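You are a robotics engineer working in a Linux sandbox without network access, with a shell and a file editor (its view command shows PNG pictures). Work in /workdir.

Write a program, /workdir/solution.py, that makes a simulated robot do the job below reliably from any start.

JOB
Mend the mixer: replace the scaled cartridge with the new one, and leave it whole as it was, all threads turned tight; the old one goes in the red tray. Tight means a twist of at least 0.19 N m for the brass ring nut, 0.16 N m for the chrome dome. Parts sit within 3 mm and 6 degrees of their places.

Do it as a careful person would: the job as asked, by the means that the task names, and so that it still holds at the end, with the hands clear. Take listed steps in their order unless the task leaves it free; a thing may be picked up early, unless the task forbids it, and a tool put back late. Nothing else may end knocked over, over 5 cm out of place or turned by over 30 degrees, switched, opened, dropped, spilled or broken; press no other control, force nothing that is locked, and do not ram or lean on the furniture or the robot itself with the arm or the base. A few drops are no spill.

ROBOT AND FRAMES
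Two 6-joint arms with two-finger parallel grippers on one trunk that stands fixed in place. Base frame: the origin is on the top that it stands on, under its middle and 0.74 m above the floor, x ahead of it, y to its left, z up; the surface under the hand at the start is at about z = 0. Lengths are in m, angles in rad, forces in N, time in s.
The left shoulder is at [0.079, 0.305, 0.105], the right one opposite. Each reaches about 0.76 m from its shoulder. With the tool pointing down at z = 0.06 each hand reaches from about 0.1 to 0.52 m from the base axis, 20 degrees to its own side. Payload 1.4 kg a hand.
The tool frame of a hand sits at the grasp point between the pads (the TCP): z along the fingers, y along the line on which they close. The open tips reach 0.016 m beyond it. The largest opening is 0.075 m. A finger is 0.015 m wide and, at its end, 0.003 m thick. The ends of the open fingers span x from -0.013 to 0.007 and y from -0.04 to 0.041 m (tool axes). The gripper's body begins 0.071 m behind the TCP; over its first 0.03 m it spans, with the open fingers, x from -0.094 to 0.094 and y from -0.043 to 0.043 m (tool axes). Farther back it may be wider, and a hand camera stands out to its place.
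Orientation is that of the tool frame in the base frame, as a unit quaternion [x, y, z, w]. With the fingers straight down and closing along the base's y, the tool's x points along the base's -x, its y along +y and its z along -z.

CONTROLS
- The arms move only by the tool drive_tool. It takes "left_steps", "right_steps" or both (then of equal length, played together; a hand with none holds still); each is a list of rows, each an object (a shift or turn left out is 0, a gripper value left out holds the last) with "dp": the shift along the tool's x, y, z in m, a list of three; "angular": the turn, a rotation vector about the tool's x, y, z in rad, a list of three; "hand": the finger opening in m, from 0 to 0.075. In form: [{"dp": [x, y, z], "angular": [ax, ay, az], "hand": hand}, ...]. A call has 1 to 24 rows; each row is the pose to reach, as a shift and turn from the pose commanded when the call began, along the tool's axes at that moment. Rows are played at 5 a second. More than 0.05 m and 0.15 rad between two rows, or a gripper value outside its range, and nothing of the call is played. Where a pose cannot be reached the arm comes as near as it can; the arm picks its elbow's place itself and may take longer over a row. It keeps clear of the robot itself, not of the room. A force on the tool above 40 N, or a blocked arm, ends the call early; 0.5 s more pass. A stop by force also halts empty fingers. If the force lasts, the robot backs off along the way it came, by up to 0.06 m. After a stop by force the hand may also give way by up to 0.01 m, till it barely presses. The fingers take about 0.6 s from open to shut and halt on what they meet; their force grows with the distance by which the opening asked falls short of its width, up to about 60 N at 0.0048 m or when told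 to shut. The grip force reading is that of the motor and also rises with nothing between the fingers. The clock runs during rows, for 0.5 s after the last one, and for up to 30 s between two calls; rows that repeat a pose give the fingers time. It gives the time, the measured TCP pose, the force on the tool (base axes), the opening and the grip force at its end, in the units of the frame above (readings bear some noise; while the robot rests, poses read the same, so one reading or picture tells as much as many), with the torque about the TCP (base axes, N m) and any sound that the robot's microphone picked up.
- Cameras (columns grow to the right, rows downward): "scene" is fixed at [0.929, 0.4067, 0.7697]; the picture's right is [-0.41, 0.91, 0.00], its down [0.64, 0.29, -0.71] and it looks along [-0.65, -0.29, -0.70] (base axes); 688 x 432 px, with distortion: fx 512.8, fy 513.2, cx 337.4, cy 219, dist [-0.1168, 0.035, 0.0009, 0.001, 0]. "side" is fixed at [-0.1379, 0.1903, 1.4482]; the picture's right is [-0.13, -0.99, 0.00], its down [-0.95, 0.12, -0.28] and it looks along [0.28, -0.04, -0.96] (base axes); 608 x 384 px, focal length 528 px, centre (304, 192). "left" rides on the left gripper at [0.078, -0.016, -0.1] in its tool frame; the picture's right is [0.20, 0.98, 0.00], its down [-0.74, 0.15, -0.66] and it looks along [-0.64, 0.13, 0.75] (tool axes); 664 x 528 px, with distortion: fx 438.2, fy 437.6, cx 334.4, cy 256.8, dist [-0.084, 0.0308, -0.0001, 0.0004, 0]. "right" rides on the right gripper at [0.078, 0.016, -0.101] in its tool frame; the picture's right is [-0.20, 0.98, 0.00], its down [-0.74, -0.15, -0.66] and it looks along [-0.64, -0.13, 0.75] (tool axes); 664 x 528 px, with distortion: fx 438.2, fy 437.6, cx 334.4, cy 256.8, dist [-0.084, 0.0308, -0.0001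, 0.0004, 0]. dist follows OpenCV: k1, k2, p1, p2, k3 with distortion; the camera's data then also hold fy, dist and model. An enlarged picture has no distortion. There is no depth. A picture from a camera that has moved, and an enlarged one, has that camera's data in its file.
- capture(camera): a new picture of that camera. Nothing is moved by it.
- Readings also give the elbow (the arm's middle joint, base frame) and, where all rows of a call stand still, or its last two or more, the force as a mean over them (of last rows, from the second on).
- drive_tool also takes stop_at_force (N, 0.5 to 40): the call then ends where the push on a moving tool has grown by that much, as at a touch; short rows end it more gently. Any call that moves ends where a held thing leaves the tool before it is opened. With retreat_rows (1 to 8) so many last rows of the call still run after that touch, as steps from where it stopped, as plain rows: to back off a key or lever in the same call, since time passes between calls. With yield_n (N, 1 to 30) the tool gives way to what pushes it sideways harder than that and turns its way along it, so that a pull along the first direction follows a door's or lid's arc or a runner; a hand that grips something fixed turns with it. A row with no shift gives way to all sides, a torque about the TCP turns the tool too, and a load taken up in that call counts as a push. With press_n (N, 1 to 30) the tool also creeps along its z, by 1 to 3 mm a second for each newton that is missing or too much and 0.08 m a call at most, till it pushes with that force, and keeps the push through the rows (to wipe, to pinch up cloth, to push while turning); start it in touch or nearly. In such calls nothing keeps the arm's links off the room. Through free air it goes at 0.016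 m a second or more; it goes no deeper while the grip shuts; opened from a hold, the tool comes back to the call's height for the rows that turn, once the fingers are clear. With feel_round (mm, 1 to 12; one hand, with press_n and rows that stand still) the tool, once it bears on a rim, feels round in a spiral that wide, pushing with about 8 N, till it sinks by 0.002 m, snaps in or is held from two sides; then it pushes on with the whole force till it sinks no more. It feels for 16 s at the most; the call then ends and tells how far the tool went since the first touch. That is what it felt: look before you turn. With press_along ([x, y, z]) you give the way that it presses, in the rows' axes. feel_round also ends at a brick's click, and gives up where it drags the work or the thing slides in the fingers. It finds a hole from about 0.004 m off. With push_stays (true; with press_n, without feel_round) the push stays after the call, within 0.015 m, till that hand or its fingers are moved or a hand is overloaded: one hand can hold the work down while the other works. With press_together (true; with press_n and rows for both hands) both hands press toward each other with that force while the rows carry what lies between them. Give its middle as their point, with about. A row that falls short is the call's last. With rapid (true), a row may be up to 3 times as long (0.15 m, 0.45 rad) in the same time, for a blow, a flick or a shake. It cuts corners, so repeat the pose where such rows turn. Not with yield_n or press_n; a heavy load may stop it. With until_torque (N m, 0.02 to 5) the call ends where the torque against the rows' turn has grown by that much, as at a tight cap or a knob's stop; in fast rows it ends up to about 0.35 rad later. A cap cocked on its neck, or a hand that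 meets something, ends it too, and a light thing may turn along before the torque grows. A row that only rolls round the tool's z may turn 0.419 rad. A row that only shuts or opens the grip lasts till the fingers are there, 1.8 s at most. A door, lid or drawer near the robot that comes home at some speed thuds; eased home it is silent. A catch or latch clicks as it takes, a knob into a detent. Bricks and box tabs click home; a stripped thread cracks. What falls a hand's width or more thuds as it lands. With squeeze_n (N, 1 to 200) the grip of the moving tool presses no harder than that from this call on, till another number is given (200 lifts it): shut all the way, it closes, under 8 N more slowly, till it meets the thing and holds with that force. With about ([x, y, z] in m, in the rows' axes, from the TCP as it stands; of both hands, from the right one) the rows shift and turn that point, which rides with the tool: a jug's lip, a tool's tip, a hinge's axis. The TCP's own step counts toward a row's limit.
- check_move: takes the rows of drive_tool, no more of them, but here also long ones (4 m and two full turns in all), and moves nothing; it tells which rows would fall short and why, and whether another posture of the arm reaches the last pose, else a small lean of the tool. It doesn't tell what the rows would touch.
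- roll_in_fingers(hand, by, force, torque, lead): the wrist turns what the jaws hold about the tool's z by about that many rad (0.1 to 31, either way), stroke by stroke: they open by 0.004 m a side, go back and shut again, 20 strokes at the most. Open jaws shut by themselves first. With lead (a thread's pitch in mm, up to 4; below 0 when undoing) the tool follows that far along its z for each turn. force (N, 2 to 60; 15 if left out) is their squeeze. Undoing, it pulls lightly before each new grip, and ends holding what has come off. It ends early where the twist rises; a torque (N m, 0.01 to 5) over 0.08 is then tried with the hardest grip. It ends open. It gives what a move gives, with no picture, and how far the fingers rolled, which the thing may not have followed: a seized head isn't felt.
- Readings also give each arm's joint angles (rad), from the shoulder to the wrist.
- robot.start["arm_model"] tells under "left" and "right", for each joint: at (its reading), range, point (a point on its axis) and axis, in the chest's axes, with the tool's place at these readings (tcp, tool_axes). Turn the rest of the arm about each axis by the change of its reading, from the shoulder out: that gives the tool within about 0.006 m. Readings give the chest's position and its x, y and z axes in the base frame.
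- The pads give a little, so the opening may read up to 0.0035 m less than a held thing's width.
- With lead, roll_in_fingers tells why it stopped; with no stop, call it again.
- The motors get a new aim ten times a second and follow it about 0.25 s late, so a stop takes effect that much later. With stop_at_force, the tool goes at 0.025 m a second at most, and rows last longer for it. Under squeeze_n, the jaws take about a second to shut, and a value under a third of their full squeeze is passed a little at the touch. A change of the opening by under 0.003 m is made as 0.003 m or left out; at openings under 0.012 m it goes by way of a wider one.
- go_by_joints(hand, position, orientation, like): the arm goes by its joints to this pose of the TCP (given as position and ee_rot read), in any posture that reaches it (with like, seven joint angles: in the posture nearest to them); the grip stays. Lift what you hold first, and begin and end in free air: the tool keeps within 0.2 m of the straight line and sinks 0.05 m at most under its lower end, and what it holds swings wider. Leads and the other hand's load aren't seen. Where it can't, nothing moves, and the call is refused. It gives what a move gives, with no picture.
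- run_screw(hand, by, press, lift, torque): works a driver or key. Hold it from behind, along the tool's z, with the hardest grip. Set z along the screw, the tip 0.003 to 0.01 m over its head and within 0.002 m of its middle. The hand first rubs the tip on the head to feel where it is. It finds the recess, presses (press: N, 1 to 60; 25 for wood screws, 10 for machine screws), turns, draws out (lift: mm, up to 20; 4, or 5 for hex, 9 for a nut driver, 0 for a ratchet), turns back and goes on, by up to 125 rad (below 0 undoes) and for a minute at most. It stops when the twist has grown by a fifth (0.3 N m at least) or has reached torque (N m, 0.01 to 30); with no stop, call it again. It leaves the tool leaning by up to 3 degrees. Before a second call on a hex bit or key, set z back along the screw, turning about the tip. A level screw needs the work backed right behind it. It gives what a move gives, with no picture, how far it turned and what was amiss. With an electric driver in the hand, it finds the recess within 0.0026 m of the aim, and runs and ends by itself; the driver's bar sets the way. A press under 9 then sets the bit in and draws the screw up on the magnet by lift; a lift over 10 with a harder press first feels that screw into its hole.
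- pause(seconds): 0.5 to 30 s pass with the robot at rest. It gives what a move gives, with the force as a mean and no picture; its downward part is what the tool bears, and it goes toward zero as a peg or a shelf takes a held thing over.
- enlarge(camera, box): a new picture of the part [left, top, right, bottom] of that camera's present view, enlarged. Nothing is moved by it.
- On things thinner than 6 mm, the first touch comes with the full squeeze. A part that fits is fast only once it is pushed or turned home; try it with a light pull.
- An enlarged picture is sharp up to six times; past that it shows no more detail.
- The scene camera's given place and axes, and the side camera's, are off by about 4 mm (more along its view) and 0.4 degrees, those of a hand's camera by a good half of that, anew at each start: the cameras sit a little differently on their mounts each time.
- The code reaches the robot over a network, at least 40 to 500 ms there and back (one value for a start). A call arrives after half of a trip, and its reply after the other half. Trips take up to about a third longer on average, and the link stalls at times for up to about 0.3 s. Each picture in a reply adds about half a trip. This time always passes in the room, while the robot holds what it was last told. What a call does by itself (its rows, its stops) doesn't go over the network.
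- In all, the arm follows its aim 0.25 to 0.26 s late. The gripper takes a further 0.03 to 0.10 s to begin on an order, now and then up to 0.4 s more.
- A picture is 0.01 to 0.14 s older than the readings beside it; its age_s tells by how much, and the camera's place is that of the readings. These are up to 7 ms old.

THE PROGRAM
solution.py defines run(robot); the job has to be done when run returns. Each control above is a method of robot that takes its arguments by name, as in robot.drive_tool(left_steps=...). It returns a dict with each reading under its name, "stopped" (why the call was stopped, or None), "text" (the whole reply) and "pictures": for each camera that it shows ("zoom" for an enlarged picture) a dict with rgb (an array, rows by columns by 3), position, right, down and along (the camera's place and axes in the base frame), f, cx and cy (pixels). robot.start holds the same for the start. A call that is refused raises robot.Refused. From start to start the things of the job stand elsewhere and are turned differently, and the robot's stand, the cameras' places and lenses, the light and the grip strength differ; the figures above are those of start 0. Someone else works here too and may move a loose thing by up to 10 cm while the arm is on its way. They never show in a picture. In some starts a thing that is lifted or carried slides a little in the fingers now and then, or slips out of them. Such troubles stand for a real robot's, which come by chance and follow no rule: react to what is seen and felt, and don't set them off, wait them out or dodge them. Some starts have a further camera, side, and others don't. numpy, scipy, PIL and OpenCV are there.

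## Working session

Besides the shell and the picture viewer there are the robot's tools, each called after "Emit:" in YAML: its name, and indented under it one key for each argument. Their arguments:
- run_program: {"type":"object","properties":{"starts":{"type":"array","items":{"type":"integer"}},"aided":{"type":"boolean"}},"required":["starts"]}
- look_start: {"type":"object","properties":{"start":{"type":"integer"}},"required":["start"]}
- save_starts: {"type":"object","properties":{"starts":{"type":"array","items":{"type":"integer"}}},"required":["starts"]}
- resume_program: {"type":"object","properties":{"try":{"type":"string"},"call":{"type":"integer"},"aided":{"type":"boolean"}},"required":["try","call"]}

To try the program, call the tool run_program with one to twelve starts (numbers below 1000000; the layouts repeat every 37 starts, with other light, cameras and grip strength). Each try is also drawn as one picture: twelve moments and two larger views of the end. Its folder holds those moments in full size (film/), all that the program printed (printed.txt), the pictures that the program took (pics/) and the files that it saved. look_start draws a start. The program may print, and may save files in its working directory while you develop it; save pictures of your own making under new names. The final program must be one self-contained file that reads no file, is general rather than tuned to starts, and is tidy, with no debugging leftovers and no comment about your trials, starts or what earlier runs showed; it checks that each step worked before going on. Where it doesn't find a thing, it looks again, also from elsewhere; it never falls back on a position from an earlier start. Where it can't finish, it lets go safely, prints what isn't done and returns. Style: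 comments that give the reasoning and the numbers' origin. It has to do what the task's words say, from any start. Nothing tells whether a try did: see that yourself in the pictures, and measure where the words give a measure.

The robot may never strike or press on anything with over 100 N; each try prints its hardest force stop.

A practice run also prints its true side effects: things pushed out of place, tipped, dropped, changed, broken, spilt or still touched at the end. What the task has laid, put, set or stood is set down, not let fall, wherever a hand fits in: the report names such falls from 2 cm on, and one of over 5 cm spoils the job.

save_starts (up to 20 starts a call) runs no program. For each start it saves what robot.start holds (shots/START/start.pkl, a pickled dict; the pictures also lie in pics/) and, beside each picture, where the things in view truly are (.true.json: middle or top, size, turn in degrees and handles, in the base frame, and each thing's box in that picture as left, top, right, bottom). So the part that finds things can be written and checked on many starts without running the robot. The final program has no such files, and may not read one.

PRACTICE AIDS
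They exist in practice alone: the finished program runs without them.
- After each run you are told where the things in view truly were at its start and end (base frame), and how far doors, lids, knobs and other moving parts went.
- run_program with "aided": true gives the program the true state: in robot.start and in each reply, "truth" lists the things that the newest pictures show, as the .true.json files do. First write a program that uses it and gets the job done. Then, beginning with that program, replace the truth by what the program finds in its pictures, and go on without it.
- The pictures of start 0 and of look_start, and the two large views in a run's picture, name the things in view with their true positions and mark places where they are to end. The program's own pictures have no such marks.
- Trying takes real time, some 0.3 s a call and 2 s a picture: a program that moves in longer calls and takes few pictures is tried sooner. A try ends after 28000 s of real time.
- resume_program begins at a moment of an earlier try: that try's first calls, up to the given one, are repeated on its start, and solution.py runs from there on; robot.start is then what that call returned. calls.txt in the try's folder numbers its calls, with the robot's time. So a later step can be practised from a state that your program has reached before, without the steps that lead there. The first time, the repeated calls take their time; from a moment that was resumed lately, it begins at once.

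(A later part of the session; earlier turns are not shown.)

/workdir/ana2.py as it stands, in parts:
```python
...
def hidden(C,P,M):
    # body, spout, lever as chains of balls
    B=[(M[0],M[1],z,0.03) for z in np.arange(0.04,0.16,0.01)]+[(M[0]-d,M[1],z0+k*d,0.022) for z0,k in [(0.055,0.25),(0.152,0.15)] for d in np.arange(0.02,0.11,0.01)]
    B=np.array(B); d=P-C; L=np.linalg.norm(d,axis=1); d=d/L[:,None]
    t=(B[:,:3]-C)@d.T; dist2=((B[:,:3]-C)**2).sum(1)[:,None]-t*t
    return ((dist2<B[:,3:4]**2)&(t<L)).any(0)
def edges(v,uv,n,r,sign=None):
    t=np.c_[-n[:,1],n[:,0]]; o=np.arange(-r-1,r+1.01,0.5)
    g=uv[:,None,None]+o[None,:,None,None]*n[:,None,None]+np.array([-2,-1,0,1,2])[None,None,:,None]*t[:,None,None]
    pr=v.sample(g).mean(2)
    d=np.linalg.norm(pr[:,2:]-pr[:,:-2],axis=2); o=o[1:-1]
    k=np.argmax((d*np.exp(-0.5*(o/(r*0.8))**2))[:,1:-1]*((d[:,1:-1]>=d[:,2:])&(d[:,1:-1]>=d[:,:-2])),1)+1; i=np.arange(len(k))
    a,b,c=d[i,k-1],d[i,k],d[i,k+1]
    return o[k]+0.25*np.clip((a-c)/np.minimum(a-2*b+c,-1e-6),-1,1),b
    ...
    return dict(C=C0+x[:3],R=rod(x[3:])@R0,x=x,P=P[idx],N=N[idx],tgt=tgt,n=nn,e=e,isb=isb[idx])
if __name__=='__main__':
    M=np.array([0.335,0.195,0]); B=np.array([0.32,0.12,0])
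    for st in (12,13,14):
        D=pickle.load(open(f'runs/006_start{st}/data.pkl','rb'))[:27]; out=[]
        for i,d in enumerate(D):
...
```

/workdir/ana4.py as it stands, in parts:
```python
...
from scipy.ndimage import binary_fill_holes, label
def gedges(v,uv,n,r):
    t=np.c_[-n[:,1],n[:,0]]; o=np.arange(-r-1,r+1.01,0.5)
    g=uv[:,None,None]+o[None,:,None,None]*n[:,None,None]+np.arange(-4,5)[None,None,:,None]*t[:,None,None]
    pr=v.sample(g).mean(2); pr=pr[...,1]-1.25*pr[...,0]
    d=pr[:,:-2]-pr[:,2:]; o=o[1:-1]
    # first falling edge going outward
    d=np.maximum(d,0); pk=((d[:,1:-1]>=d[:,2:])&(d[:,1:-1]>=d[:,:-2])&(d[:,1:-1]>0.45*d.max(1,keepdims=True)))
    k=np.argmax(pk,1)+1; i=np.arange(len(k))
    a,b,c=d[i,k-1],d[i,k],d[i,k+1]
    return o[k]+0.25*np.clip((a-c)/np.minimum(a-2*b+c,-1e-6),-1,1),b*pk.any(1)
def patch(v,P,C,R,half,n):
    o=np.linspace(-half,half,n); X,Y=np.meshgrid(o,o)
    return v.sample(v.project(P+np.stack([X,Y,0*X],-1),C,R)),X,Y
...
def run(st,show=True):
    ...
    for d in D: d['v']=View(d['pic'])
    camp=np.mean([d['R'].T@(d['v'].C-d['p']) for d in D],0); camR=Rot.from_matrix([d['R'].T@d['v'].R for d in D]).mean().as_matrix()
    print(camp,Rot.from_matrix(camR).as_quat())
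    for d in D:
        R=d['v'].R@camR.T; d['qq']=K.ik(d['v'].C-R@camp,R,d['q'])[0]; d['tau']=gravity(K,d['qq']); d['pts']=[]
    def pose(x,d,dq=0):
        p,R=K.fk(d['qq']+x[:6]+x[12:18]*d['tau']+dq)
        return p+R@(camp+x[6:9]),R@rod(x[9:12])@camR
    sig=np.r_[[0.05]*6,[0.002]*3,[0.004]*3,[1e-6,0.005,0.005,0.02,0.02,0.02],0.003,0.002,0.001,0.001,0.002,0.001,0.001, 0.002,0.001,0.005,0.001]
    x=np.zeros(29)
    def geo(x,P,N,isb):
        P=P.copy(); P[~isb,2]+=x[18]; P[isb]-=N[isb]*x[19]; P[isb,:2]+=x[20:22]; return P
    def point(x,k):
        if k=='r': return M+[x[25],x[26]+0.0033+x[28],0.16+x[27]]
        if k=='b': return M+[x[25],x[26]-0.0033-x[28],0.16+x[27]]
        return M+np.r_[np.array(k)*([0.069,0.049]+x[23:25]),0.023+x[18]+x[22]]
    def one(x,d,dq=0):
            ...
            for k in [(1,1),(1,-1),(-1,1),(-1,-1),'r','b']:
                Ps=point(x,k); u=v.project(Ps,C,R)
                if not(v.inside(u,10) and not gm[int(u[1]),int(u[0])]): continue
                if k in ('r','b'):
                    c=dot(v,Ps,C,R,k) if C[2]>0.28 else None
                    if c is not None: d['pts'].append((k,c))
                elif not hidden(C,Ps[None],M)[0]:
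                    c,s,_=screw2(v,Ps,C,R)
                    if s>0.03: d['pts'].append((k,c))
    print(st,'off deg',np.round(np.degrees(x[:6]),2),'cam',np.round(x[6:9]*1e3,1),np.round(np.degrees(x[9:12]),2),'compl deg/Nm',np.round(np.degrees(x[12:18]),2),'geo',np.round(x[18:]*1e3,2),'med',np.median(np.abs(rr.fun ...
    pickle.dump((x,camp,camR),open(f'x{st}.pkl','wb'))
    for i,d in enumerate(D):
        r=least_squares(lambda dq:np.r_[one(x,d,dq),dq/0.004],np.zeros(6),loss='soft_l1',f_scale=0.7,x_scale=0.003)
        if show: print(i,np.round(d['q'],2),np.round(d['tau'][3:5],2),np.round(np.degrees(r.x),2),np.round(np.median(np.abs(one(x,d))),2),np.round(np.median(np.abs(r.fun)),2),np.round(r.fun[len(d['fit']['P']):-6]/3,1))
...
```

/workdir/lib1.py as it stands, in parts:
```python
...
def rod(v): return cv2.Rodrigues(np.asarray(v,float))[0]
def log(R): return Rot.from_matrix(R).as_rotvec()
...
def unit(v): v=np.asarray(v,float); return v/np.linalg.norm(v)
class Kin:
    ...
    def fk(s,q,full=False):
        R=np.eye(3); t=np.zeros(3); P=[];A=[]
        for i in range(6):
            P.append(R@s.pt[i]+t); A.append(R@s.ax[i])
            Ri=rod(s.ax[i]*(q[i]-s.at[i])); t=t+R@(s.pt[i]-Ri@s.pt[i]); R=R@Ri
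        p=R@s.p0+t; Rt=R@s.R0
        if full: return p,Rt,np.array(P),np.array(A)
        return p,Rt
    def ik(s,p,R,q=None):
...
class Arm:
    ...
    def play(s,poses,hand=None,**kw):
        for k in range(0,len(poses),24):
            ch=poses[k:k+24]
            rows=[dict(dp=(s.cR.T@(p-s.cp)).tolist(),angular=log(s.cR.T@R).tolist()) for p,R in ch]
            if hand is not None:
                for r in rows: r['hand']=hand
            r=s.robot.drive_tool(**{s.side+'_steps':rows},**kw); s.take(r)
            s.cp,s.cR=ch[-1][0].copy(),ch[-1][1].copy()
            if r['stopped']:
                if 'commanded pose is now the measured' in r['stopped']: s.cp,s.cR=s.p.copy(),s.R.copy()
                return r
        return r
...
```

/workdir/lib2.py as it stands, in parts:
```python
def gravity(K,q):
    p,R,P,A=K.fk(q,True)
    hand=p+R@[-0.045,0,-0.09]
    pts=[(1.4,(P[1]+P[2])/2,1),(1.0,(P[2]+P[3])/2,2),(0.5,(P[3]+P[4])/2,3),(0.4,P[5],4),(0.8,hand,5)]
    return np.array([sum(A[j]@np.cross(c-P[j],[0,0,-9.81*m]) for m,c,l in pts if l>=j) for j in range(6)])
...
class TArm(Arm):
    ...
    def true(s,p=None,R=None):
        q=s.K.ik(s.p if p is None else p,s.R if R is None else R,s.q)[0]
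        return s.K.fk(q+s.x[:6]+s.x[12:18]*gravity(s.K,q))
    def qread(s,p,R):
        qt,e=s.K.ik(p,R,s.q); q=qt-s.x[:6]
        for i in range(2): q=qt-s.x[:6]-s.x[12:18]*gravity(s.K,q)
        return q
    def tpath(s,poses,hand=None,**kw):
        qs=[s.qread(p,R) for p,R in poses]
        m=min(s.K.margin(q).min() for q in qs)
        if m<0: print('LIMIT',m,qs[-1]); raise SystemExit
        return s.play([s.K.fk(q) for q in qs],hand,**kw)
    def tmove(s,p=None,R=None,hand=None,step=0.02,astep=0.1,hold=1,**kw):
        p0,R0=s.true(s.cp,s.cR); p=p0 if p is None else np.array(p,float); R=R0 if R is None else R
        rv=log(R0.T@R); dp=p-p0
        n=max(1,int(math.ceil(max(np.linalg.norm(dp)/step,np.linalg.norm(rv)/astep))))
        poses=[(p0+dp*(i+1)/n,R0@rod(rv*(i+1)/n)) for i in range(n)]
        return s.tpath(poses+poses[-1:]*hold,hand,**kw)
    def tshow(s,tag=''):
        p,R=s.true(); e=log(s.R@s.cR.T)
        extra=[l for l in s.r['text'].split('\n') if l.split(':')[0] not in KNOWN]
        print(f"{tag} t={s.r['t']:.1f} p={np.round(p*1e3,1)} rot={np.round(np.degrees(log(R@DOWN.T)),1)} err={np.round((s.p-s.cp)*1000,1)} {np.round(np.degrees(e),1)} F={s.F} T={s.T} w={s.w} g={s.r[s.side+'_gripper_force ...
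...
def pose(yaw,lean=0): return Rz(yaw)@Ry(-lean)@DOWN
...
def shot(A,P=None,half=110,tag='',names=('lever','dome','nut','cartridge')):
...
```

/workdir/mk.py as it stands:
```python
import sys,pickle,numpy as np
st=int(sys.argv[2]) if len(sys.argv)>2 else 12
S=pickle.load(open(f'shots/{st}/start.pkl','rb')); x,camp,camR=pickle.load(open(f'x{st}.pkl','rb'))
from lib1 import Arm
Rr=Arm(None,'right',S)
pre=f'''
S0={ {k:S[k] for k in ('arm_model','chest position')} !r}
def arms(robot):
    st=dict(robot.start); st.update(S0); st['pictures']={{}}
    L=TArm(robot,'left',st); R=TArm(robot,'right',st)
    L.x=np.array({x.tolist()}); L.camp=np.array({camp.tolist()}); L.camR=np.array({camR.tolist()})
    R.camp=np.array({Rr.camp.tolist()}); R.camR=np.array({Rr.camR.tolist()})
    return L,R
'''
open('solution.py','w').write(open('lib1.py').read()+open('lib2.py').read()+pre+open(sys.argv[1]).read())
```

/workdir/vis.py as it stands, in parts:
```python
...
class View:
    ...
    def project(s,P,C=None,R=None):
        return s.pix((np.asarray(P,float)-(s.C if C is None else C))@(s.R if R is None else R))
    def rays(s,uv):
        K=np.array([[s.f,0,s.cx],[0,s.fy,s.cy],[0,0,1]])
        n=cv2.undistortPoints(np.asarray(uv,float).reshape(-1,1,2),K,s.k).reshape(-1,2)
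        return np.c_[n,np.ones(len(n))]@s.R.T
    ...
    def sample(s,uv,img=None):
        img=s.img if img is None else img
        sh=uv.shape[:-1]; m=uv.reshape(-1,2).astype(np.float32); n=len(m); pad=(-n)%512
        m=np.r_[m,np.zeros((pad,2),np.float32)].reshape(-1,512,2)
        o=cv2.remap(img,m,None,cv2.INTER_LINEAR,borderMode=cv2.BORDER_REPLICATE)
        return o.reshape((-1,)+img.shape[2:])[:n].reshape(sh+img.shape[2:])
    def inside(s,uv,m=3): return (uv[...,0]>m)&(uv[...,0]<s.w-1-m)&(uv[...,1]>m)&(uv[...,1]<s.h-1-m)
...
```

View /workdir/m.png

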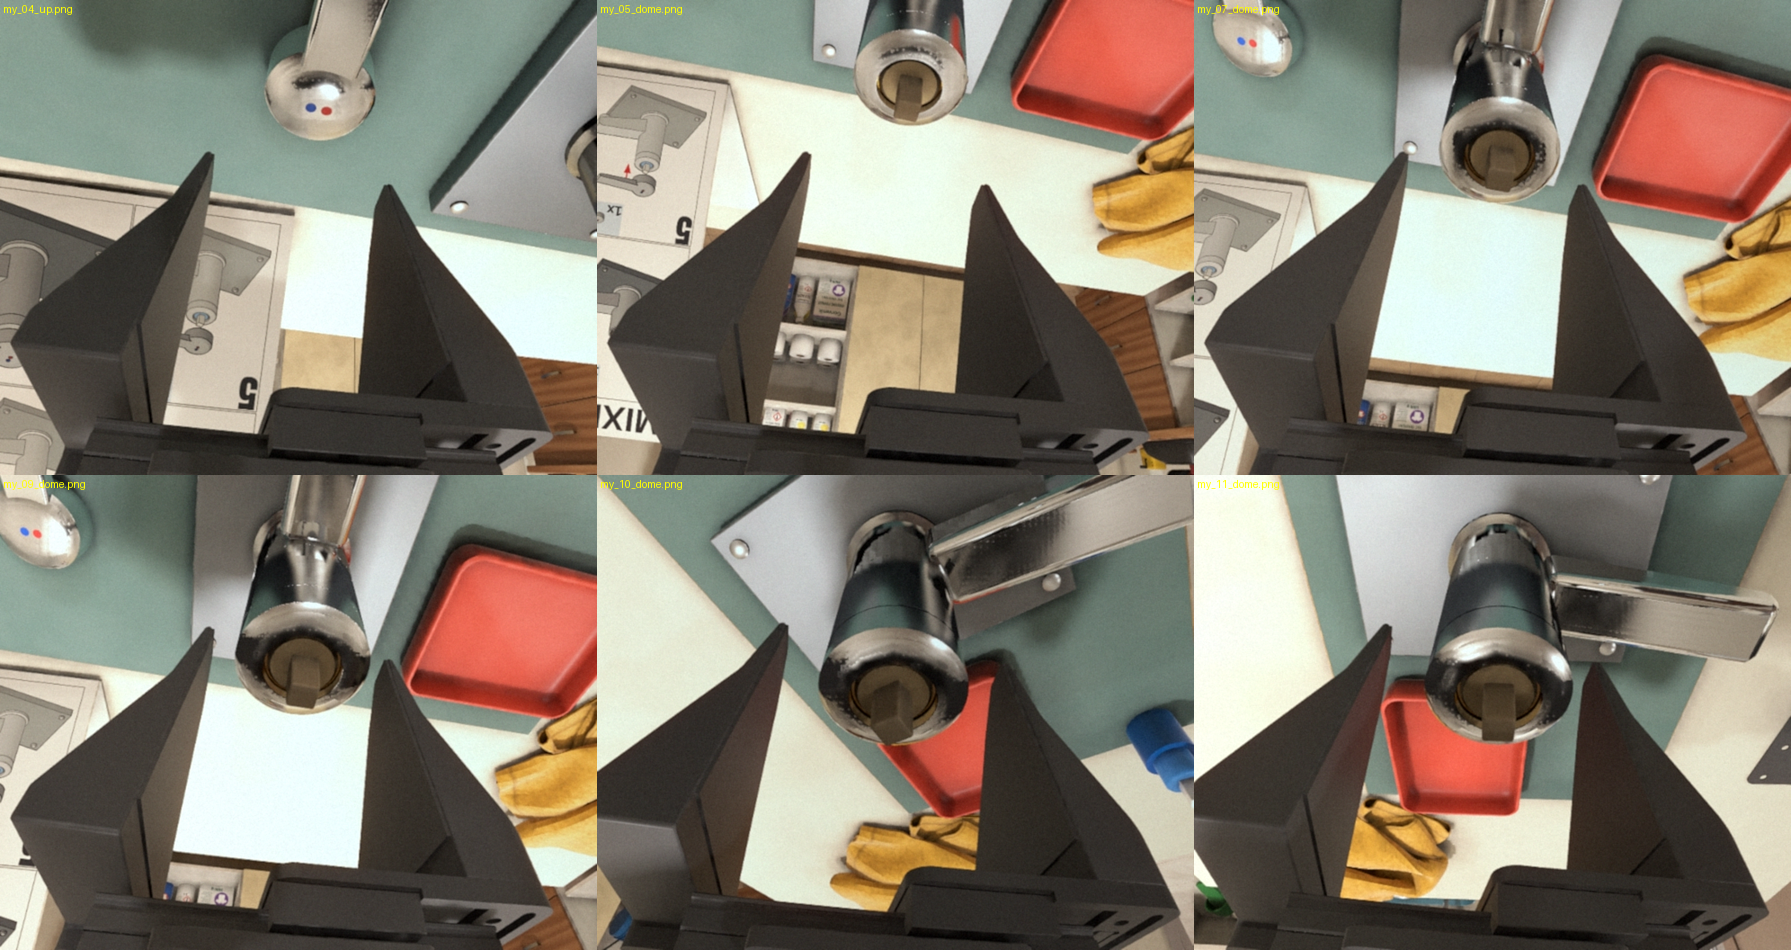

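```bash
cd /workdir; python3 - <<'E'
s=open('lib1.py').read()
s=s.replace('''                if 'commanded pose is now the measured' in r['stopped']: s.cp,s.cR=s.p.copy(),s.R.copy()
''','''                s.cp,s.cR=s.p.copy(),s.R.copy()
''')
open('lib1.py','w').write(s)
E
cat > e6.py <<'E'
M=np.array([0.335,0.195,0])
def stroke(L,a0,a1,z0,z1,da=0.14,**kw):
    n=int(math.ceil(abs(a1-a0)/da))
    return L.tpath([(M+[0,0,z0+(z1-z0)*(i+1)/n],pose(a0+(a1-a0)*(i+1)/n)) for i in range(n)],**kw)
def run(robot):
    L,R=arms(robot)
    a0,a1=-1.9,1.3
    z=0.139
    stroke(L,0,a0,0.16,0.16); L.tmove(M+[0,0,z],pose(a0),step=0.005); L.tshow(); shot(L,tag='dome',names=['dome'])
    for k in range(6):
        L.tmove(hand=0.0,hold=3,squeeze_n=30); L.tshow('grip')
        stroke(L,a0,a1,z,z+0.001); L.tshow('turn'); shot(L,names=['dome','nut'])
        L.tmove(M+[0,0,z+0.005],step=0.002,hold=2); L.tshow('pull')
        if L.true()[0][2]>z+0.004: shot(L,tag='dome',names=['dome','nut']); break
        z+=0.0007
        L.tmove(M+[0,0,z]); L.tmove(hand=0.058,hold=2); stroke(L,a1,a0,z,z,da=0.4,rapid=True); L.tmove(hold=1); L.tshow('back')
E
python3 mk.py e6.py
```

```text
(no output)
```

Emit:
resume_program:
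  try: "008_start12"
  call: 39
  aided: true

```text
start 12: the program ran to its end; ended at 63 s after 4 calls; force stops 0; side effects: bm body is still touched; bm dome is still touched; picture: runs/009_start12/film.png
truly, at the start (base frame, m): new cartridge middle [0.228, 0.402, 0.047], turned -3.0 degrees; chrome dome middle [0.335, 0.195, 0.126], turned -180.0 degrees; tap lever middle [0.299, 0.195, 0.152], turned -180.0 degrees; scrap top [0.36, 0.345, 0.014], turned -90.0 degrees; red tray middle [0.36, 0.345, 0.023], turned -90.0 degrees; basin mixer middle [0.317, 0.195, 0.064], turned -180.0 degrees; tap board middle [0.32, 0.12, 0.005], turned -90.0 degrees; basin mixer leaflet middle [0.574, -0.143, 0.133], turned -87.0 degrees; yellow t-shirt middle [0.49, 0.532, 0.022], its own corners (two of the hem, then the upper outer ends) [[0.513, 0.481, 0.003], [0.484, 0.536, 0.002], [0.552, 0.564, 0.001], [0.375, 0.488, 0.002]], the middle of its top edge [0.455, 0.577, 0.002], 22% lying open
truly, at the end (base frame, m): new cartridge middle [0.228, 0.402, 0.047], turned -3.0 degrees; brass ring nut middle [0.335, 0.195, 0.121], turned 180.0 degrees; chrome dome middle [0.335, 0.195, 0.126], turned 180.0 degrees; tap lever middle [0.31, 0.052, 0.026], turned 179.0 degrees; scaled cartridge middle [0.335, 0.194, 0.113], turned 180.0 degrees; scrap top [0.36, 0.345, 0.014], turned -90.0 degrees; basin mixer middle [0.317, 0.195, 0.064], turned 180.0 degrees; tap board middle [0.32, 0.12, 0.005], turned -90.0 degrees; red tray middle [0.36, 0.345, 0.023], turned -90.0 degrees; basin mixer leaflet middle [0.574, -0.143, 0.133], turned -87.0 degrees; yellow t-shirt middle [0.49, 0.532, 0.022], its own corners (two of the hem, then the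 upper outer ends) [[0.513, 0.481, 0.003], [0.484, 0.536, 0.002], [0.552, 0.564, 0.001], [0.375, 0.488, 0.002]], the middle of its top edge [0.455, 0.577, 0.002], 22% lying open
 t=59.8 p=[334.2 195.8 138.4] rot=[  -0.4    0.1 -108.9] err=[-0.8  0.8 -0.6] [-0.1  0.3 -0.1] F=[ 1.4 -0.7  0. ] T=[0.03 0.   0.02] w=0.0596 g=0.0
    truth chrome dome [0.335, 0.195, 0.126] yaw 180.0 tilt 0 z [0.118, 0.135] [0.046, 0.046, 0.016] {}
grip t=62.5 p=[335.4 194.8 138.6] rot=[  -0.1   -0.1 -109.2] err=[ 0.4 -0.2 -0.4] [-0.1  0.1 -0.3] F=[ 3.1 -0.5  0.4] T=[0.04 0.32 0.01] w=0.0462 g=28.3 left_mean force: [1.97, 0.08, 0.12] right_mean force: [0.3, 0.15, -0.05]
LIMIT -2.7395381336722173 [ 0.2289  0.0711  1.7123  1.3413  1.5808 -4.799 ]
```

```bash
cd /workdir; cat > t.py <<'E'
from vis import *
from PIL import Image
D=pickle.load(open('runs/006_start13/data.pkl','rb'))[:27]
m=np.mean([d['pic']['rgb'].astype(float) for d in D],0)
m=(np.clip(m/160,0,1)**0.6*255).astype(np.uint8)
im=Image.new('RGB',(1800,900))
def grid(a,x0,y0,sc,step):
    a=np.array(a)
    for u in range(-(-x0//step)*step,x0+a.shape[1]//sc,step):
        X=int((u-x0+.5)*sc); cv2.line(a,(X,0),(X,8),(255,255,0),1); cv2.putText(a,str(u),(X-12,22),0,0.4,(255,255,0))
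    for v in range(-(-y0//step)*step,y0+a.shape[0]//sc,step):
        Y=int((v-y0+.5)*sc); cv2.line(a,(0,Y),(8,Y),(255,255,0),1); cv2.putText(a,str(v),(10,Y+4),0,0.4,(255,255,0))
    return Image.fromarray(a)
M=Image.fromarray(m)
im.paste(grid(M.crop((0,130,330,528)).resize((660,796),Image.BICUBIC),0,130,2,50),(0,0))
im.paste(grid(M.crop((330,130,664,528)).resize((668,796),Image.BICUBIC),330,130,2,50),(660,0))
im.paste(grid(M.crop((160,155,235,230)).resize((450,450),Image.BICUBIC),160,155,6,10),(1340,0))
im.paste(grid(M.crop((420,195,495,270)).resize((450,450),Image.BICUBIC),420,195,6,10),(1340,450))
im.save('m.png')
E
python3 t.py
```

```text
(no output)
```

View /workdir/m.png

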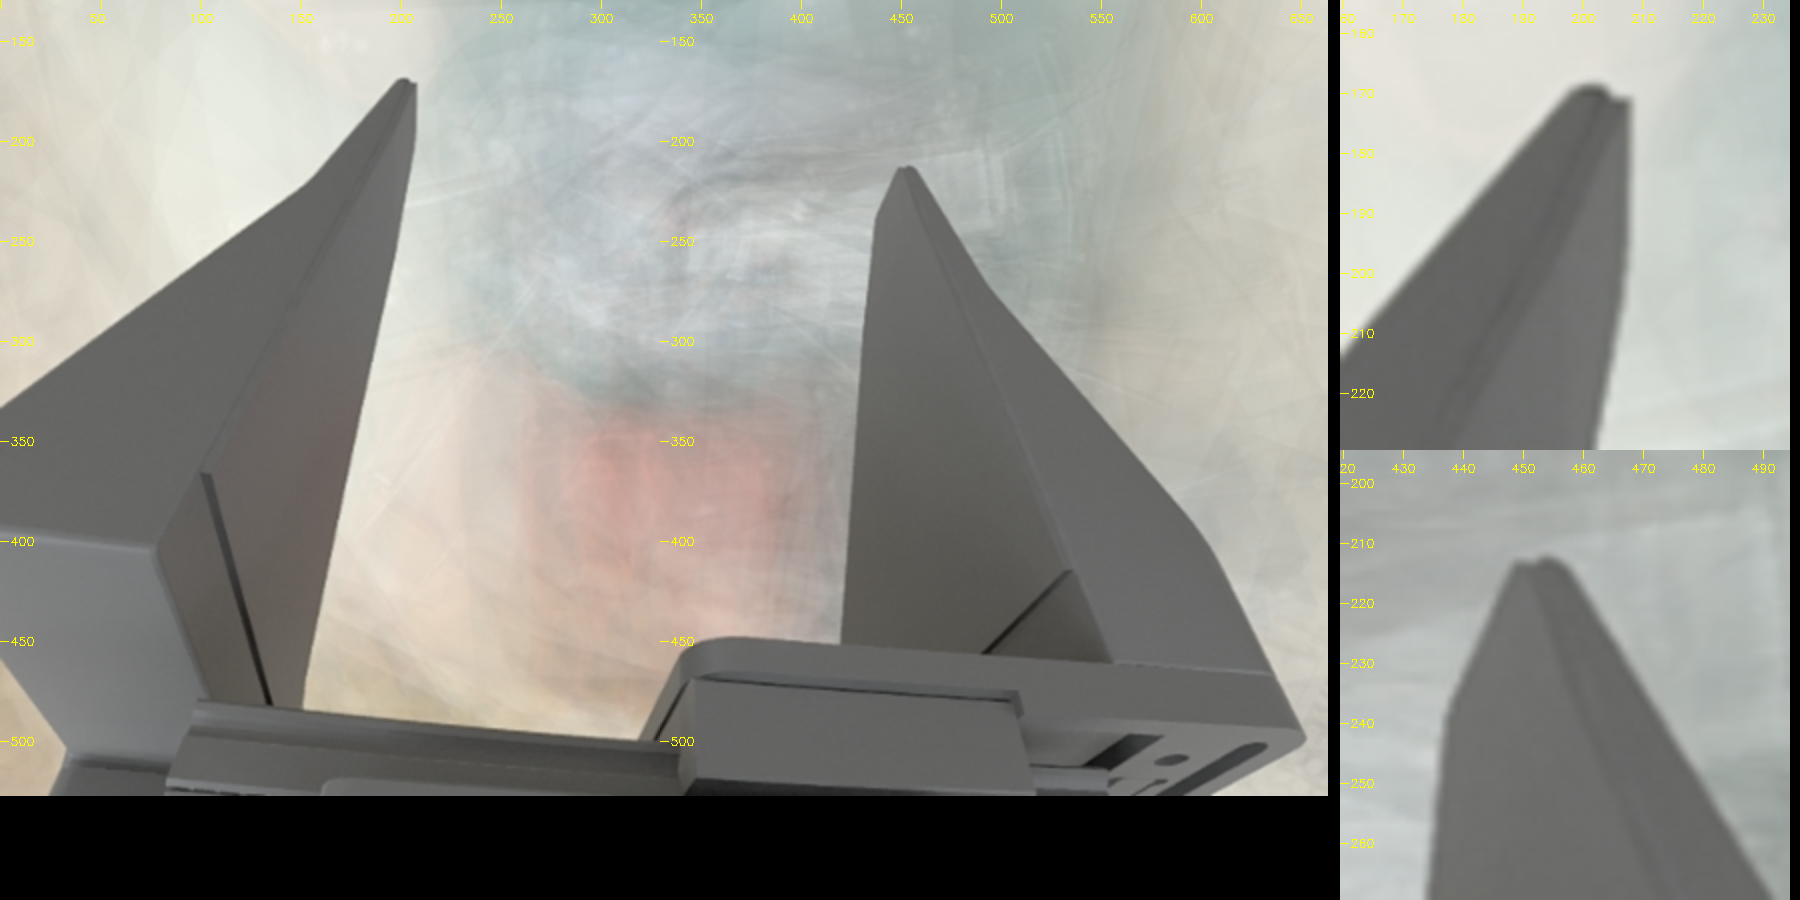

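```bash
cd /workdir; cat > t.py <<'E'
from vis import *
from scipy.optimize import least_squares
D=pickle.load(open('runs/006_start13/data.pkl','rb')); x,camp,camR=pickle.load(open('x13.pkl','rb'))
v=View(D[0]['pic'],camp,camR)
pts={'A':((208.0,171.0),(448.5,213.2)),'B':((207,199),(437.5,238)),'P':((101,366),(535,414)),'K':((153,221),(495,275)),'T':((201.5,168.5),(454.5,212.2))}
for k,(a,b) in pts.items():
    r=least_squares(lambda p:np.r_[v.project([p[0],p[3]-p[1],p[2]])-a,v.project([p[0],p[3]+p[1],p[2]])-b,(p[1]-0.0375)*1e4 if k=='A' else (p[3]-y0)*1e4],[0,0.04,0,0])
    if k=='A': y0=r.x[3]
    print(k,np.round(r.x*1e3,2),np.round(r.fun,2))
for uv,y in [((150,483),-0.040),((420,451),0.040),((78,405),-0.040),((603,400),0.06),((207,199),-0.0375),((437.5,238),0.0375)]:
    d=v.rays([uv])[0]; print(uv,np.round((camp+d*(y+y0-camp[1])/d[1])*1e3,1))
print(x[6:9])
E
python3 t.py
```

```text
A [ 6.94 37.5  12.05 -2.17] [-0.03  0.2   0.04 -0.21 -0.  ]
B [-3.3  37.63 12.16 -2.17] [-0.06  0.4   0.07 -0.42 -0.  ]
P [  7.95  41.27 -57.45  -2.17] [ 0.04 -0.3  -0.03  0.35  0.  ]
K [  7.64  44.9  -15.66  -2.17] [-0.02  0.14  0.02 -0.16  0.  ]
T [ 7.23 39.52 12.57 -2.17] [ 0.03 -0.17 -0.03  0.19  0.  ]
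(150, 483) [-59.  -42.2 -52. ]
(420, 451) [-49.9  37.8 -38.7]
(78, 405) [ 13.1 -42.2 -67.8]
(603, 400) [  7.7  57.8 -52.2]
(207, 199) [ -2.8 -39.7  11.6]
(437.5, 238) [-3.2 35.3 11.8]
[ 0.0008  0.0019 -0.0015]
```

```bash
cd /workdir; cat > fing.py <<'E'
from ana2 import *
# finger outline (x, y beyond half the opening, z), mm
OUT=np.array([(7.2,3.2,14.8),(7.6,7.4,-12.2),(7.7,22.4,-48.5)]); INN=np.array([(7.0,0,15.5),(-3.2,0,15.6),(-50,2.5,-35)])
def finger_pts(w):
    P=[];T=[]
    for s in(-1,1):
        for line in (OUT,INN):
            for a,b in zip(line,line[1:]):
                n=max(4,int(np.linalg.norm(b-a)/2.5))
                for u in np.linspace(0.15,0.85,n):
                    p=(a+(b-a)*u)*1e-3; P.append([p[0],s*(p[1]+w/2),p[2]]); T.append(unit((b-a)*[1,s,1])*s*(1 if line is OUT else -1))
    return np.array(P),np.array(T)
def fit_fingers(mean,pic,camp,camR,w):
    v=View(dict(pic,rgb=mean),camp,camR); g=np.log(v.img.mean(2)+10); P,T=finger_pts(w)
    def geom(d):
        uv=v.project(P,camp+d); t=v.project(P+T*1e-3,camp+d)-uv; t/=np.linalg.norm(t,axis=1)[:,None]; return uv,np.c_[t[:,1],-t[:,0]]
    o=np.arange(-7,7.1,1)*1e-3; best=(-9,)
    for dz in o[::2]:
        for a in o:
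            for b in o:
                d=camR@[a,b,dz]; uv,n=geom(d); s=np.minimum(v.sample(uv+3*n,g)-v.sample(uv-3*n,g),0.4).mean()
                if s>best[0]: best=(s,d)
    d=best[1]
    for r in (5,3,2):
        uv,n=geom(d); off,s=edges(v,uv,n,r); tgt=uv+off[:,None]*n
        rr=least_squares(lambda d:((v.project(P,camp+d)-tgt)*n).sum(1),d,loss='cauchy',f_scale=0.7,x_scale=1e-3); d=rr.x
    return d,rr.fun,v,v.project(P,camp+d),tgt,best[0]
if __name__=='__main__':
    for st in (12,13,14):
        D=pickle.load(open(f'runs/006_start{st}/data.pkl','rb'))[:10]; x,camp,camR=pickle.load(open(f'x{st}.pkl','rb'))
        m=np.mean([d['pic']['rgb'].astype(float) for d in D],0).astype(np.uint8)
        d,e,v,uv,tgt,s=fit_fingers(m,D[0]['pic'],camp,camR,0.075); print(st,d*1e3,s,np.median(abs(e))); 
        if st==13: print(np.round(e,1))
    ds=[]
    for st in range(37):
        S=pickle.load(open(f'shots/{st}/start.pkl','rb'))
        d,e,v,uv,tgt,s=fit_fingers(S['pictures']['left']['rgb'],S['pictures']['left'],camp,camR,0.075); ds.append(np.r_[d*1e3,s,np.median(abs(e))])
    ds=np.array(ds); print(ds[12:15],ds.mean(0),ds.std(0),ds.min(0),ds.max(0))
E
python3 fing.py
```

```text
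12 [-0.394   1.3042 -1.0502] 0.40000007 0.27503437710358947
13 [0.5621 1.9586 1.3459] 0.40000007 0.17698791810559153
[ 0.1 -0.  -0.1 -0.1 -0.1 -0.3 -0.4 -0.5 -0.5 -0.6  0.1  0.1  0.   0.   0.   0.1  0.1  0.1  0.  -0.   0.  -0.1 -0.1 -0.  -0.1  1.9  1.7  1.8  1.9  0.2  0.1 -0.2 -0.5 -0.8 -0.9 -0.8 -0.7 -0.7 -0.7
 -0.5 -0.4 -0.4 -0.4 -0.3 -0.2 -0.3 -0.2  0.1 -0.   0.   0.2  0.2  0.3  0.4  0.4  0.4 -0.  -0.  -0.1 -0.  -0.1 -0.1 -0.1 -0.1 -0.2 -0.2  0.1  0.1  0.   0.1  0.1 -0.   0.   0.1  0.   0.   0.1  0.1
  0.2  0.   0.   2.1  2.2  2.2  2.2  0.4  0.1 -0.3 -0.2 -0.5 -0.7 -0.8 -0.6 -0.8 -0.5 -0.6 -0.4 -0.2 -0.4 -0.1 -0.2 -0.   0.   0.1  0.2  0.3  0.4  0.4  0.5  0.5  0.6  0.7]
14 [ 2.2384 -2.0371 -1.6637] 0.39653996 0.39692688014373173
[[ 0.3834  1.181  -0.4941  0.4     0.3239]
 [ 0.4939  1.6596  1.8732  0.399   0.2142]
 [ 2.2347 -2.0385 -1.61    0.4     0.3858]] [ 1.1509 -0.0617 -0.0313  0.3955  0.2515] [2.2317 1.522  2.5886 0.0056 0.0624] [-4.1748 -2.7489 -5.982   0.378   0.1468] [5.6778 3.4311 5.0817 0.4    0.4089]
```

```bash
cd /workdir; cat > fing2.py <<'E'
from fing import *
import fing
camp=np.array([0.0784,-0.0162,-0.1012]); x,_,camR=pickle.load(open('x13.pkl','rb'))
items=[]
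for st in range(37):
    S=pickle.load(open(f'shots/{st}/start.pkl','rb')); items.append((st,S['pictures']['left']['rgb'],S['pictures']['left'],S['left_width']))
for st in (12,13,14):
    D=pickle.load(open(f'runs/006_start{st}/data.pkl','rb'))
    items.append((st,np.mean([d['pic']['rgb'].astype(float) for d in D[:27]],0).astype(np.uint8),D[0]['pic'],D[0]['w']))
    for d in D[27:30]: items.append((st,d['pic']['rgb'],d['pic'],d['w']))
O0,I0=fing.OUT.copy(),fing.INN.copy()
def setp(p):
    fing.OUT[:]=O0; fing.INN[:]=I0
    fing.INN[0]+=[p[0],0,p[1]]; fing.INN[1]+=[p[2],0,p[1]]; fing.INN[2]+=[0,p[3],p[4]]
    fing.OUT[0]+=[p[0],p[5],p[1]]; fing.OUT[1]+=[p[0],p[6],p[7]]; fing.OUT[2]+=[p[8],p[9],p[1]]
def pts(w):
    P=[]
    for s in(-1,1):
        for line,l0 in ((fing.OUT,O0),(fing.INN,I0)):
            for a,b,a0,b0 in zip(line,line[1:],l0,l0[1:]):
                n=max(4,int(np.linalg.norm(b0-a0)/2.5)); u=np.linspace(0.15,0.85,n)[:,None]; p=(a+(b-a)*u)*1e-3; p[:,1]=s*(p[:,1]+w/2); P.append(p)
    return np.concatenate(P)
p=np.zeros(10); ds={}
obs=[]
for st,m,pic,w in items:
    if st not in ds: ds[st]=fit_fingers(m,pic,camp,camR,w)[0]
    obs.append([st,View(dict(pic,rgb=m),camp,camR),w])
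T=finger_pts(0.075)[1]
X=np.r_[p,np.concatenate([ds[s] for s in range(37)])*1e3]
for r in (4,3,2):
    setp(X[:10]); ob=[]
    for st,v,w in obs:
        d=X[10+3*st:13+3*st]*1e-3; P=pts(w); uv=v.project(P,camp+d); t=v.project(P+T*1e-3,camp+d)-uv; t/=np.linalg.norm(t,axis=1)[:,None]; n=np.c_[t[:,1],-t[:,0]]
        off,s=edges(v,uv,n,r); ob.append((st,v,w,uv+off[:,None]*n,n,s>6))
    def res(X):
        setp(X[:10]); out=[]
        for st,v,w,tgt,n,ok in ob: out.append(((v.project(pts(w),camp+X[10+3*st:13+3*st]*1e-3)-tgt)*n).sum(1)*ok)
        return np.concatenate(out+[X[10:]/2.2*0.3,X[:10]*0.05])
    rr=least_squares(res,X,loss='soft_l1',f_scale=0.4,max_nfev=10); X=rr.x
setp(X[:10]); print(fing.OUT,fing.INN,np.median(abs(rr.fun))); d=X[10:].reshape(-1,3); print(d[12:15],d.mean(0),d.std(0))
n=len(T); print(np.round(np.median(rr.fun[:n*37].reshape(37,n),0),1))
E
python3 fing2.py
```

```text
[[  6.3628   3.4358  13.0638]
 [  6.7628   7.6771 -12.7517]
 [  6.8508  23.2155 -50.2362]] [[  6.1628   0.      13.7638]
 [ -7.1184   0.      13.8638]
 [-50.       2.2381 -36.5362]] 0.1783159861732392
[[-0.6384  1.3073 -0.7364]
 [-0.594   1.8402  1.6658]
 [ 1.138  -1.8326 -1.7929]] [-0.0434  0.1338  0.0047] [2.2186 1.5173 2.5849]
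[ 0.   0.   0.  -0.  -0.  -0.  -0.1 -0.1 -0.1 -0.1 -0.  -0.  -0.  -0.  -0.  -0.  -0.  -0.   0.  -0.   0.  -0.  -0.  -0.  -0.1  0.1  0.1  0.3  0.7  0.3  0.1 -0.1 -0.4 -0.5 -0.5 -0.4 -0.4 -0.4 -0.3
 -0.3 -0.2 -0.2 -0.2 -0.1 -0.  -0.   0.   0.1  0.1  0.2  0.2  0.2  0.3  0.3  0.4  0.4 -0.1 -0.1 -0.1 -0.1 -0.   0.   0.1  0.1  0.1  0.2  0.   0.   0.   0.   0.   0.   0.1  0.1  0.   0.1  0.   0.1
  0.1  0.1  0.1 -0.6 -0.5 -0.5  0.6  0.9  0.7  0.4  0.2  0.1  0.   0.   0.   0.   0.   0.   0.  -0.   0.  -0.   0.  -0.  -0.   0.  -0.  -0.  -0.  -0.  -0.  -0.1 -0.1 -0.1]
```

```bash
cd /workdir; cat > t.py <<'E'
from ana4 import *
st=13
D=pickle.load(open(f'runs/006_start{st}/data.pkl','rb'))[:27]; S=pickle.load(open(f'shots/{st}/start.pkl','rb')); K=Arm(None,'left',S).K
x,camp,camR=pickle.load(open(f'x{st}.pkl','rb')); out=[]
for d in D:
    v=View(d['pic']); R=v.R@camR.T; q=K.ik(v.C-R@camp,R,d['q'])[0]; p,R=K.fk(q+x[:6]+x[12:18]*gravity(K,q)); C=p+R@(camp+x[6:9]); R=R@rod(x[9:12])@camR
    for k in [(1,1),(1,-1),(-1,1),(-1,-1)]:
        Ps=M+np.r_[np.array(k)*[0.069,0.049],0.0235]; u=v.project(Ps,C,R)
        if v.inside(u,10) and not gm[int(u[1]),int(u[0])] and not hidden(C,Ps[None],M)[0]:
            im=patch(v,Ps,C,R,0.010,101)[0].clip(0,255).astype(np.uint8).copy(); out.append(im)
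print(len(out)); out=out[:45]+[0*out[0]]*(45-len(out[:45]))
cv2.imwrite('m.png',np.vstack([np.hstack(out[i*15:i*15+15]) for i in range(3)])[...,::-1])
E
python3 t.py
```

```text
57
```

View /workdir/m.png

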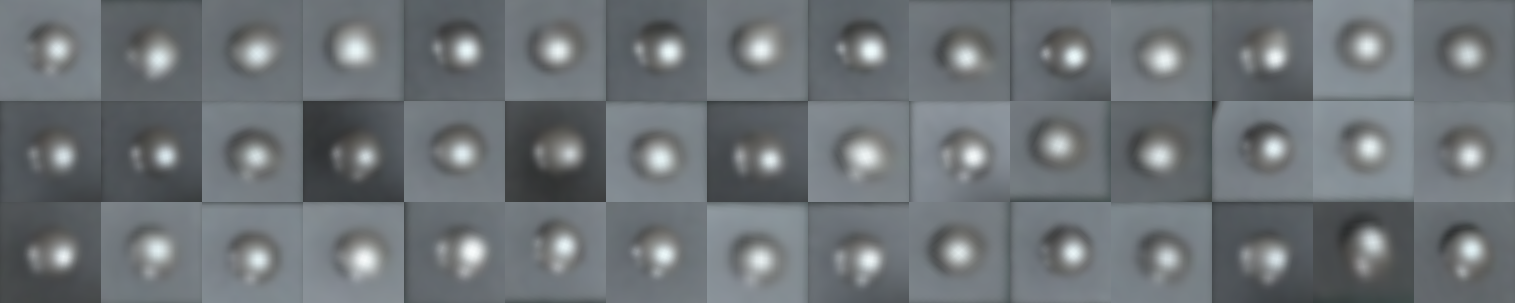

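```bash
cd /workdir; python3 - <<'E'
s=open('ana4.py').read()
s=s.replace("return p+R@(camp+x[6:9]),R@rod(x[9:12])@camR","return p+R@(np.array([0.0784,-0.0162,-0.1012])+MOUNT[st]*1e-3+x[6:9]),R@rod(x[9:12])@camR")
s=s.replace("[0.002]*3,[0.004]*3","[0.0003]*3,[0.004]*3").replace("if s>0.03: d['pts']","if s>9: d['pts']")
s=s.replace("def gedges","MOUNT={12:np.array([-0.64,1.31,-0.74]),13:np.array([-0.59,1.84,1.67]),14:np.array([1.14,-1.83,-1.79])}\ndef gedges")
s=s.replace("pickle.dump((x,camp,camR)","x[6:9]+=np.array([0.0784,-0.0162,-0.1012])+MOUNT[st]*1e-3-camp; pickle.dump((x,camp,camR)")
s=s.replace("    for i,d in enumerate(D):\n        r=least","    for i,d in enumerate(D if show else []):\n        r=least")
open('ana4.py','w').write(s)
s=open('lib2.py').read()
s=s.replace("def qread(s,p,R):\n        qt,e=s.K.ik(p,R,s.q)","def qread(s,p,R,seed=None):\n        qt,e=s.K.ik(p,R,s.q if seed is None else seed)")
s=s.replace("qs=[s.qread(p,R) for p,R in poses]","qs=[]\n        for p,R in poses: qs.append(s.qread(p,R,qs[-1] if qs else None))")
open('lib2.py','w').write(s)
E
(python3 ana4.py 12 & (python3 ana4.py 13; python3 ana4.py 14); wait) | grep off; python3 mk.py e6.py
```

```text
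12 off deg [-0.78  0.73 -2.52  2.03 -0.55  1.85] cam [-0.9 -0.   3.7] [0.03 0.24 0.05] compl deg/Nm [ 0.   -0.02  0.14  0.41  0.73  0.  ] geo [ 0.74  1.16 -0.16  4.58 -0.    0.    0.    0.24 -0.83  3.78 -0.11] med 0.4425985630436678
13 off deg [ 0.92 -0.85  0.08 -0.6   1.71  1.39] cam [ 0.8 -0.  -2.5] [ 0.17 -0.05  0.01] compl deg/Nm [-0.    0.13 -0.01  0.33  0.67 -0.06] geo [ 0.81  1.02 -0.35  1.72  0.   -0.   -0.    1.56  0.47  2.93 -0.02] med 0.38951644616395537
14 off deg [ 0.37  0.83 -3.37  1.38  0.32 -1.47] cam [-0.6 -0.   1.2] [-0.17  0.19  0.09] compl deg/Nm [-0.    0.03  0.27  0.07  0.52 -0.01] geo [ 0.46  1.08 -0.52  2.91  0.   -0.    0.    1.35  0.33  3.13 -0.05] med 0.4089629238149368
```

Emit:
resume_program:
  try: "008_start12"
  call: 39
  aided: true

```text
start 12: the program ran to its end; ended at 135 s after 40 calls; force stops 0; side effects: bm dome is still touched; picture: runs/010_start12/film.png
truly, at the start (base frame, m): new cartridge middle [0.228, 0.402, 0.047], turned -3.0 degrees; chrome dome middle [0.335, 0.195, 0.126], turned -180.0 degrees; tap lever middle [0.299, 0.195, 0.152], turned -180.0 degrees; scrap top [0.36, 0.345, 0.014], turned -90.0 degrees; red tray middle [0.36, 0.345, 0.023], turned -90.0 degrees; basin mixer middle [0.317, 0.195, 0.064], turned -180.0 degrees; tap board middle [0.32, 0.12, 0.005], turned -90.0 degrees; basin mixer leaflet middle [0.574, -0.143, 0.133], turned -87.0 degrees; yellow t-shirt middle [0.49, 0.532, 0.022], its own corners (two of the hem, then the upper outer ends) [[0.513, 0.481, 0.003], [0.484, 0.536, 0.002], [0.552, 0.564, 0.001], [0.375, 0.488, 0.002]], the middle of its top edge [0.455, 0.577, 0.002], 22% lying open
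truly, at the end (base frame, m): new cartridge middle [0.228, 0.402, 0.047], turned -3.0 degrees; brass ring nut middle [0.335, 0.195, 0.121], turned -180.0 degrees; chrome dome middle [0.334, 0.195, 0.134], turned -39.0 degrees; tap lever middle [0.31, 0.052, 0.026], turned 179.0 degrees; scaled cartridge middle [0.335, 0.194, 0.113], turned -180.0 degrees; scrap top [0.36, 0.345, 0.014], turned -90.0 degrees; basin mixer middle [0.317, 0.195, 0.064], turned -180.0 degrees; tap board middle [0.32, 0.12, 0.005], turned -90.0 degrees; red tray middle [0.36, 0.345, 0.023], turned -90.0 degrees; basin mixer leaflet middle [0.574, -0.143, 0.133], turned -87.0 degrees; yellow t-shirt middle [0.49, 0.532, 0.022], its own corners (two of the hem, then the upper outer ends) [[0.513, 0.481, 0.003], [0.484, 0.536, 0.002], [0.552, 0.564, 0.001], [0.375, 0.488, 0.002]], the middle of its top edge [0.455, 0.577, 0.002], 22% lying open
195.  141.4] rot=[ 0.5  0.  73.8] err=[-0.2  0.  -4. ] [ 0.4  0.3 -0.7] F=[ -2.8   0.  -11.5] T=[-0.12 -0.1  -0.05] w=0.0459 g=25.9 left_mean force: [-2.84, -0.19, -12.28] right_mean force: [0.04, 0.07, 0.02]
back t=109.4 p=[334.  195.8 140.2] rot=[  -0.1    0.5 -109. ] err=[-1.   0.8 -1. ] [ 0.3  0.3 -0.1] F=[ 2.1 -1.   1.6] T=[ 0.01  0.04 -0.02] w=0.0577 g=0.0 left_mean force: [2.14, -0.89, 1.03] right_mean force: [-0.04, 0.05, 0.03]
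grip t=111.5 p=[335.3 194.9 140.5] rot=[  -0.    -0.2 -109.1] err=[ 0.3 -0.1 -0.6] [-0.1 -0.1 -0.3] F=[-2.8  1.7  0. ] T=[-0.11 -0.46 -0.01] w=0.0459 g=26.1 left_mean force: [-0.32, 0.57, 0.64] right_mean force: [0.06, 0.08, -0.12]
turn t=116.9 p=[334.7 194.7 141.5] rot=[ 0.  -0.1 73.9] err=[-0.3 -0.3 -0.6] [ 0.1 -0.  -0.6] F=[ 2.8 -0.7  1. ] T=[ 0.04  0.01 -0.03] w=0.0459 g=26.8
    truth brass ring nut [0.335, 0.195, 0.121] yaw -180.0 tilt 0 z [0.112, 0.13] [0.037, 0.037, 0.018] {}
    truth chrome dome [0.335, 0.195, 0.13] yaw 138.0 tilt 0 z [0.121, 0.138] [0.046, 0.046, 0.016] {}
pull t=118.9 p=[334.2 195.3 144.2] rot=[ 0.1  0.  73.9] err=[-0.8  0.3 -1.9] [ 0.1  0.1 -0.6] F=[ 0.1 -0.4 -1.3] T=[ 0.01 -0.03 -0.02] w=0.0459 g=26.6 left_mean force: [-0.13, -0.17, -1.73] right_mean force: [0.0, -0.1, 0.04]
back t=125.0 p=[333.8 195.4 141.3] rot=[  -0.4    0.2 -109.1] err=[-1.2  0.4 -0.6] [-0.   0.4 -0.3] F=[ 0.4 -0.6  0.5] T=[0.03 0.04 0.01] w=0.0577 g=0.1 left_mean force: [0.93, 0.1, 0.3] right_mean force: [0.43, 0.13, 0.3]
grip t=126.9 p=[334.9 194.6 141.3] rot=[  -0.1   -0.3 -109.1] err=[-0.1 -0.4 -0.5] [-0.3 -0.1 -0.3] F=[ 3.2 -1.3  0.3] T=[0.05 0.03 0.02] w=0.0459 g=27.2 left_mean force: [1.63, -0.38, 1.2] right_mean force: [0.2, -0.18, 0.16]
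turn t=132.4 p=[335.4 195.  141.9] rot=[-0.2  0.2 74.1] err=[ 0.4  0.  -0.9] [-0.3  0.  -0.4] F=[0.4 0.4 1.1] T=[ 0.03 -0.07 -0.02] w=0.0459 g=27.0
    truth brass ring nut [0.335, 0.195, 0.121] yaw -180.0 tilt 0 z [0.112, 0.13] [0.037, 0.037, 0.018] {}
    truth chrome dome [0.335, 0.195, 0.13] yaw -39.0 tilt 1 z [0.121, 0.138] [0.046, 0.046, 0.016] {}
pull t=134.4 p=[334.6 195.4 146.1] rot=[-0.1  0.2 74.1] err=[-0.4  0.4 -0.7] [-0.2  0.1 -0.4] F=[-0.5  0.1 -2.1] T=[-0.03 -0.05  0.01] w=0.0459 g=26.9 left_mean force: [-0.91, 0.2, -1.69] right_mean force: [-0.03, -0.26, -0.14]
    truth brass ring nut [0.335, 0.195, 0.121] yaw -180.0 tilt 0 z [0.112, 0.13] [0.037, 0.037, 0.018] {}
    truth chrome dome [0.334, 0.195, 0.134] yaw -39.0 tilt 1 z [0.125, 0.142] [0.046, 0.046, 0.016] {}
```

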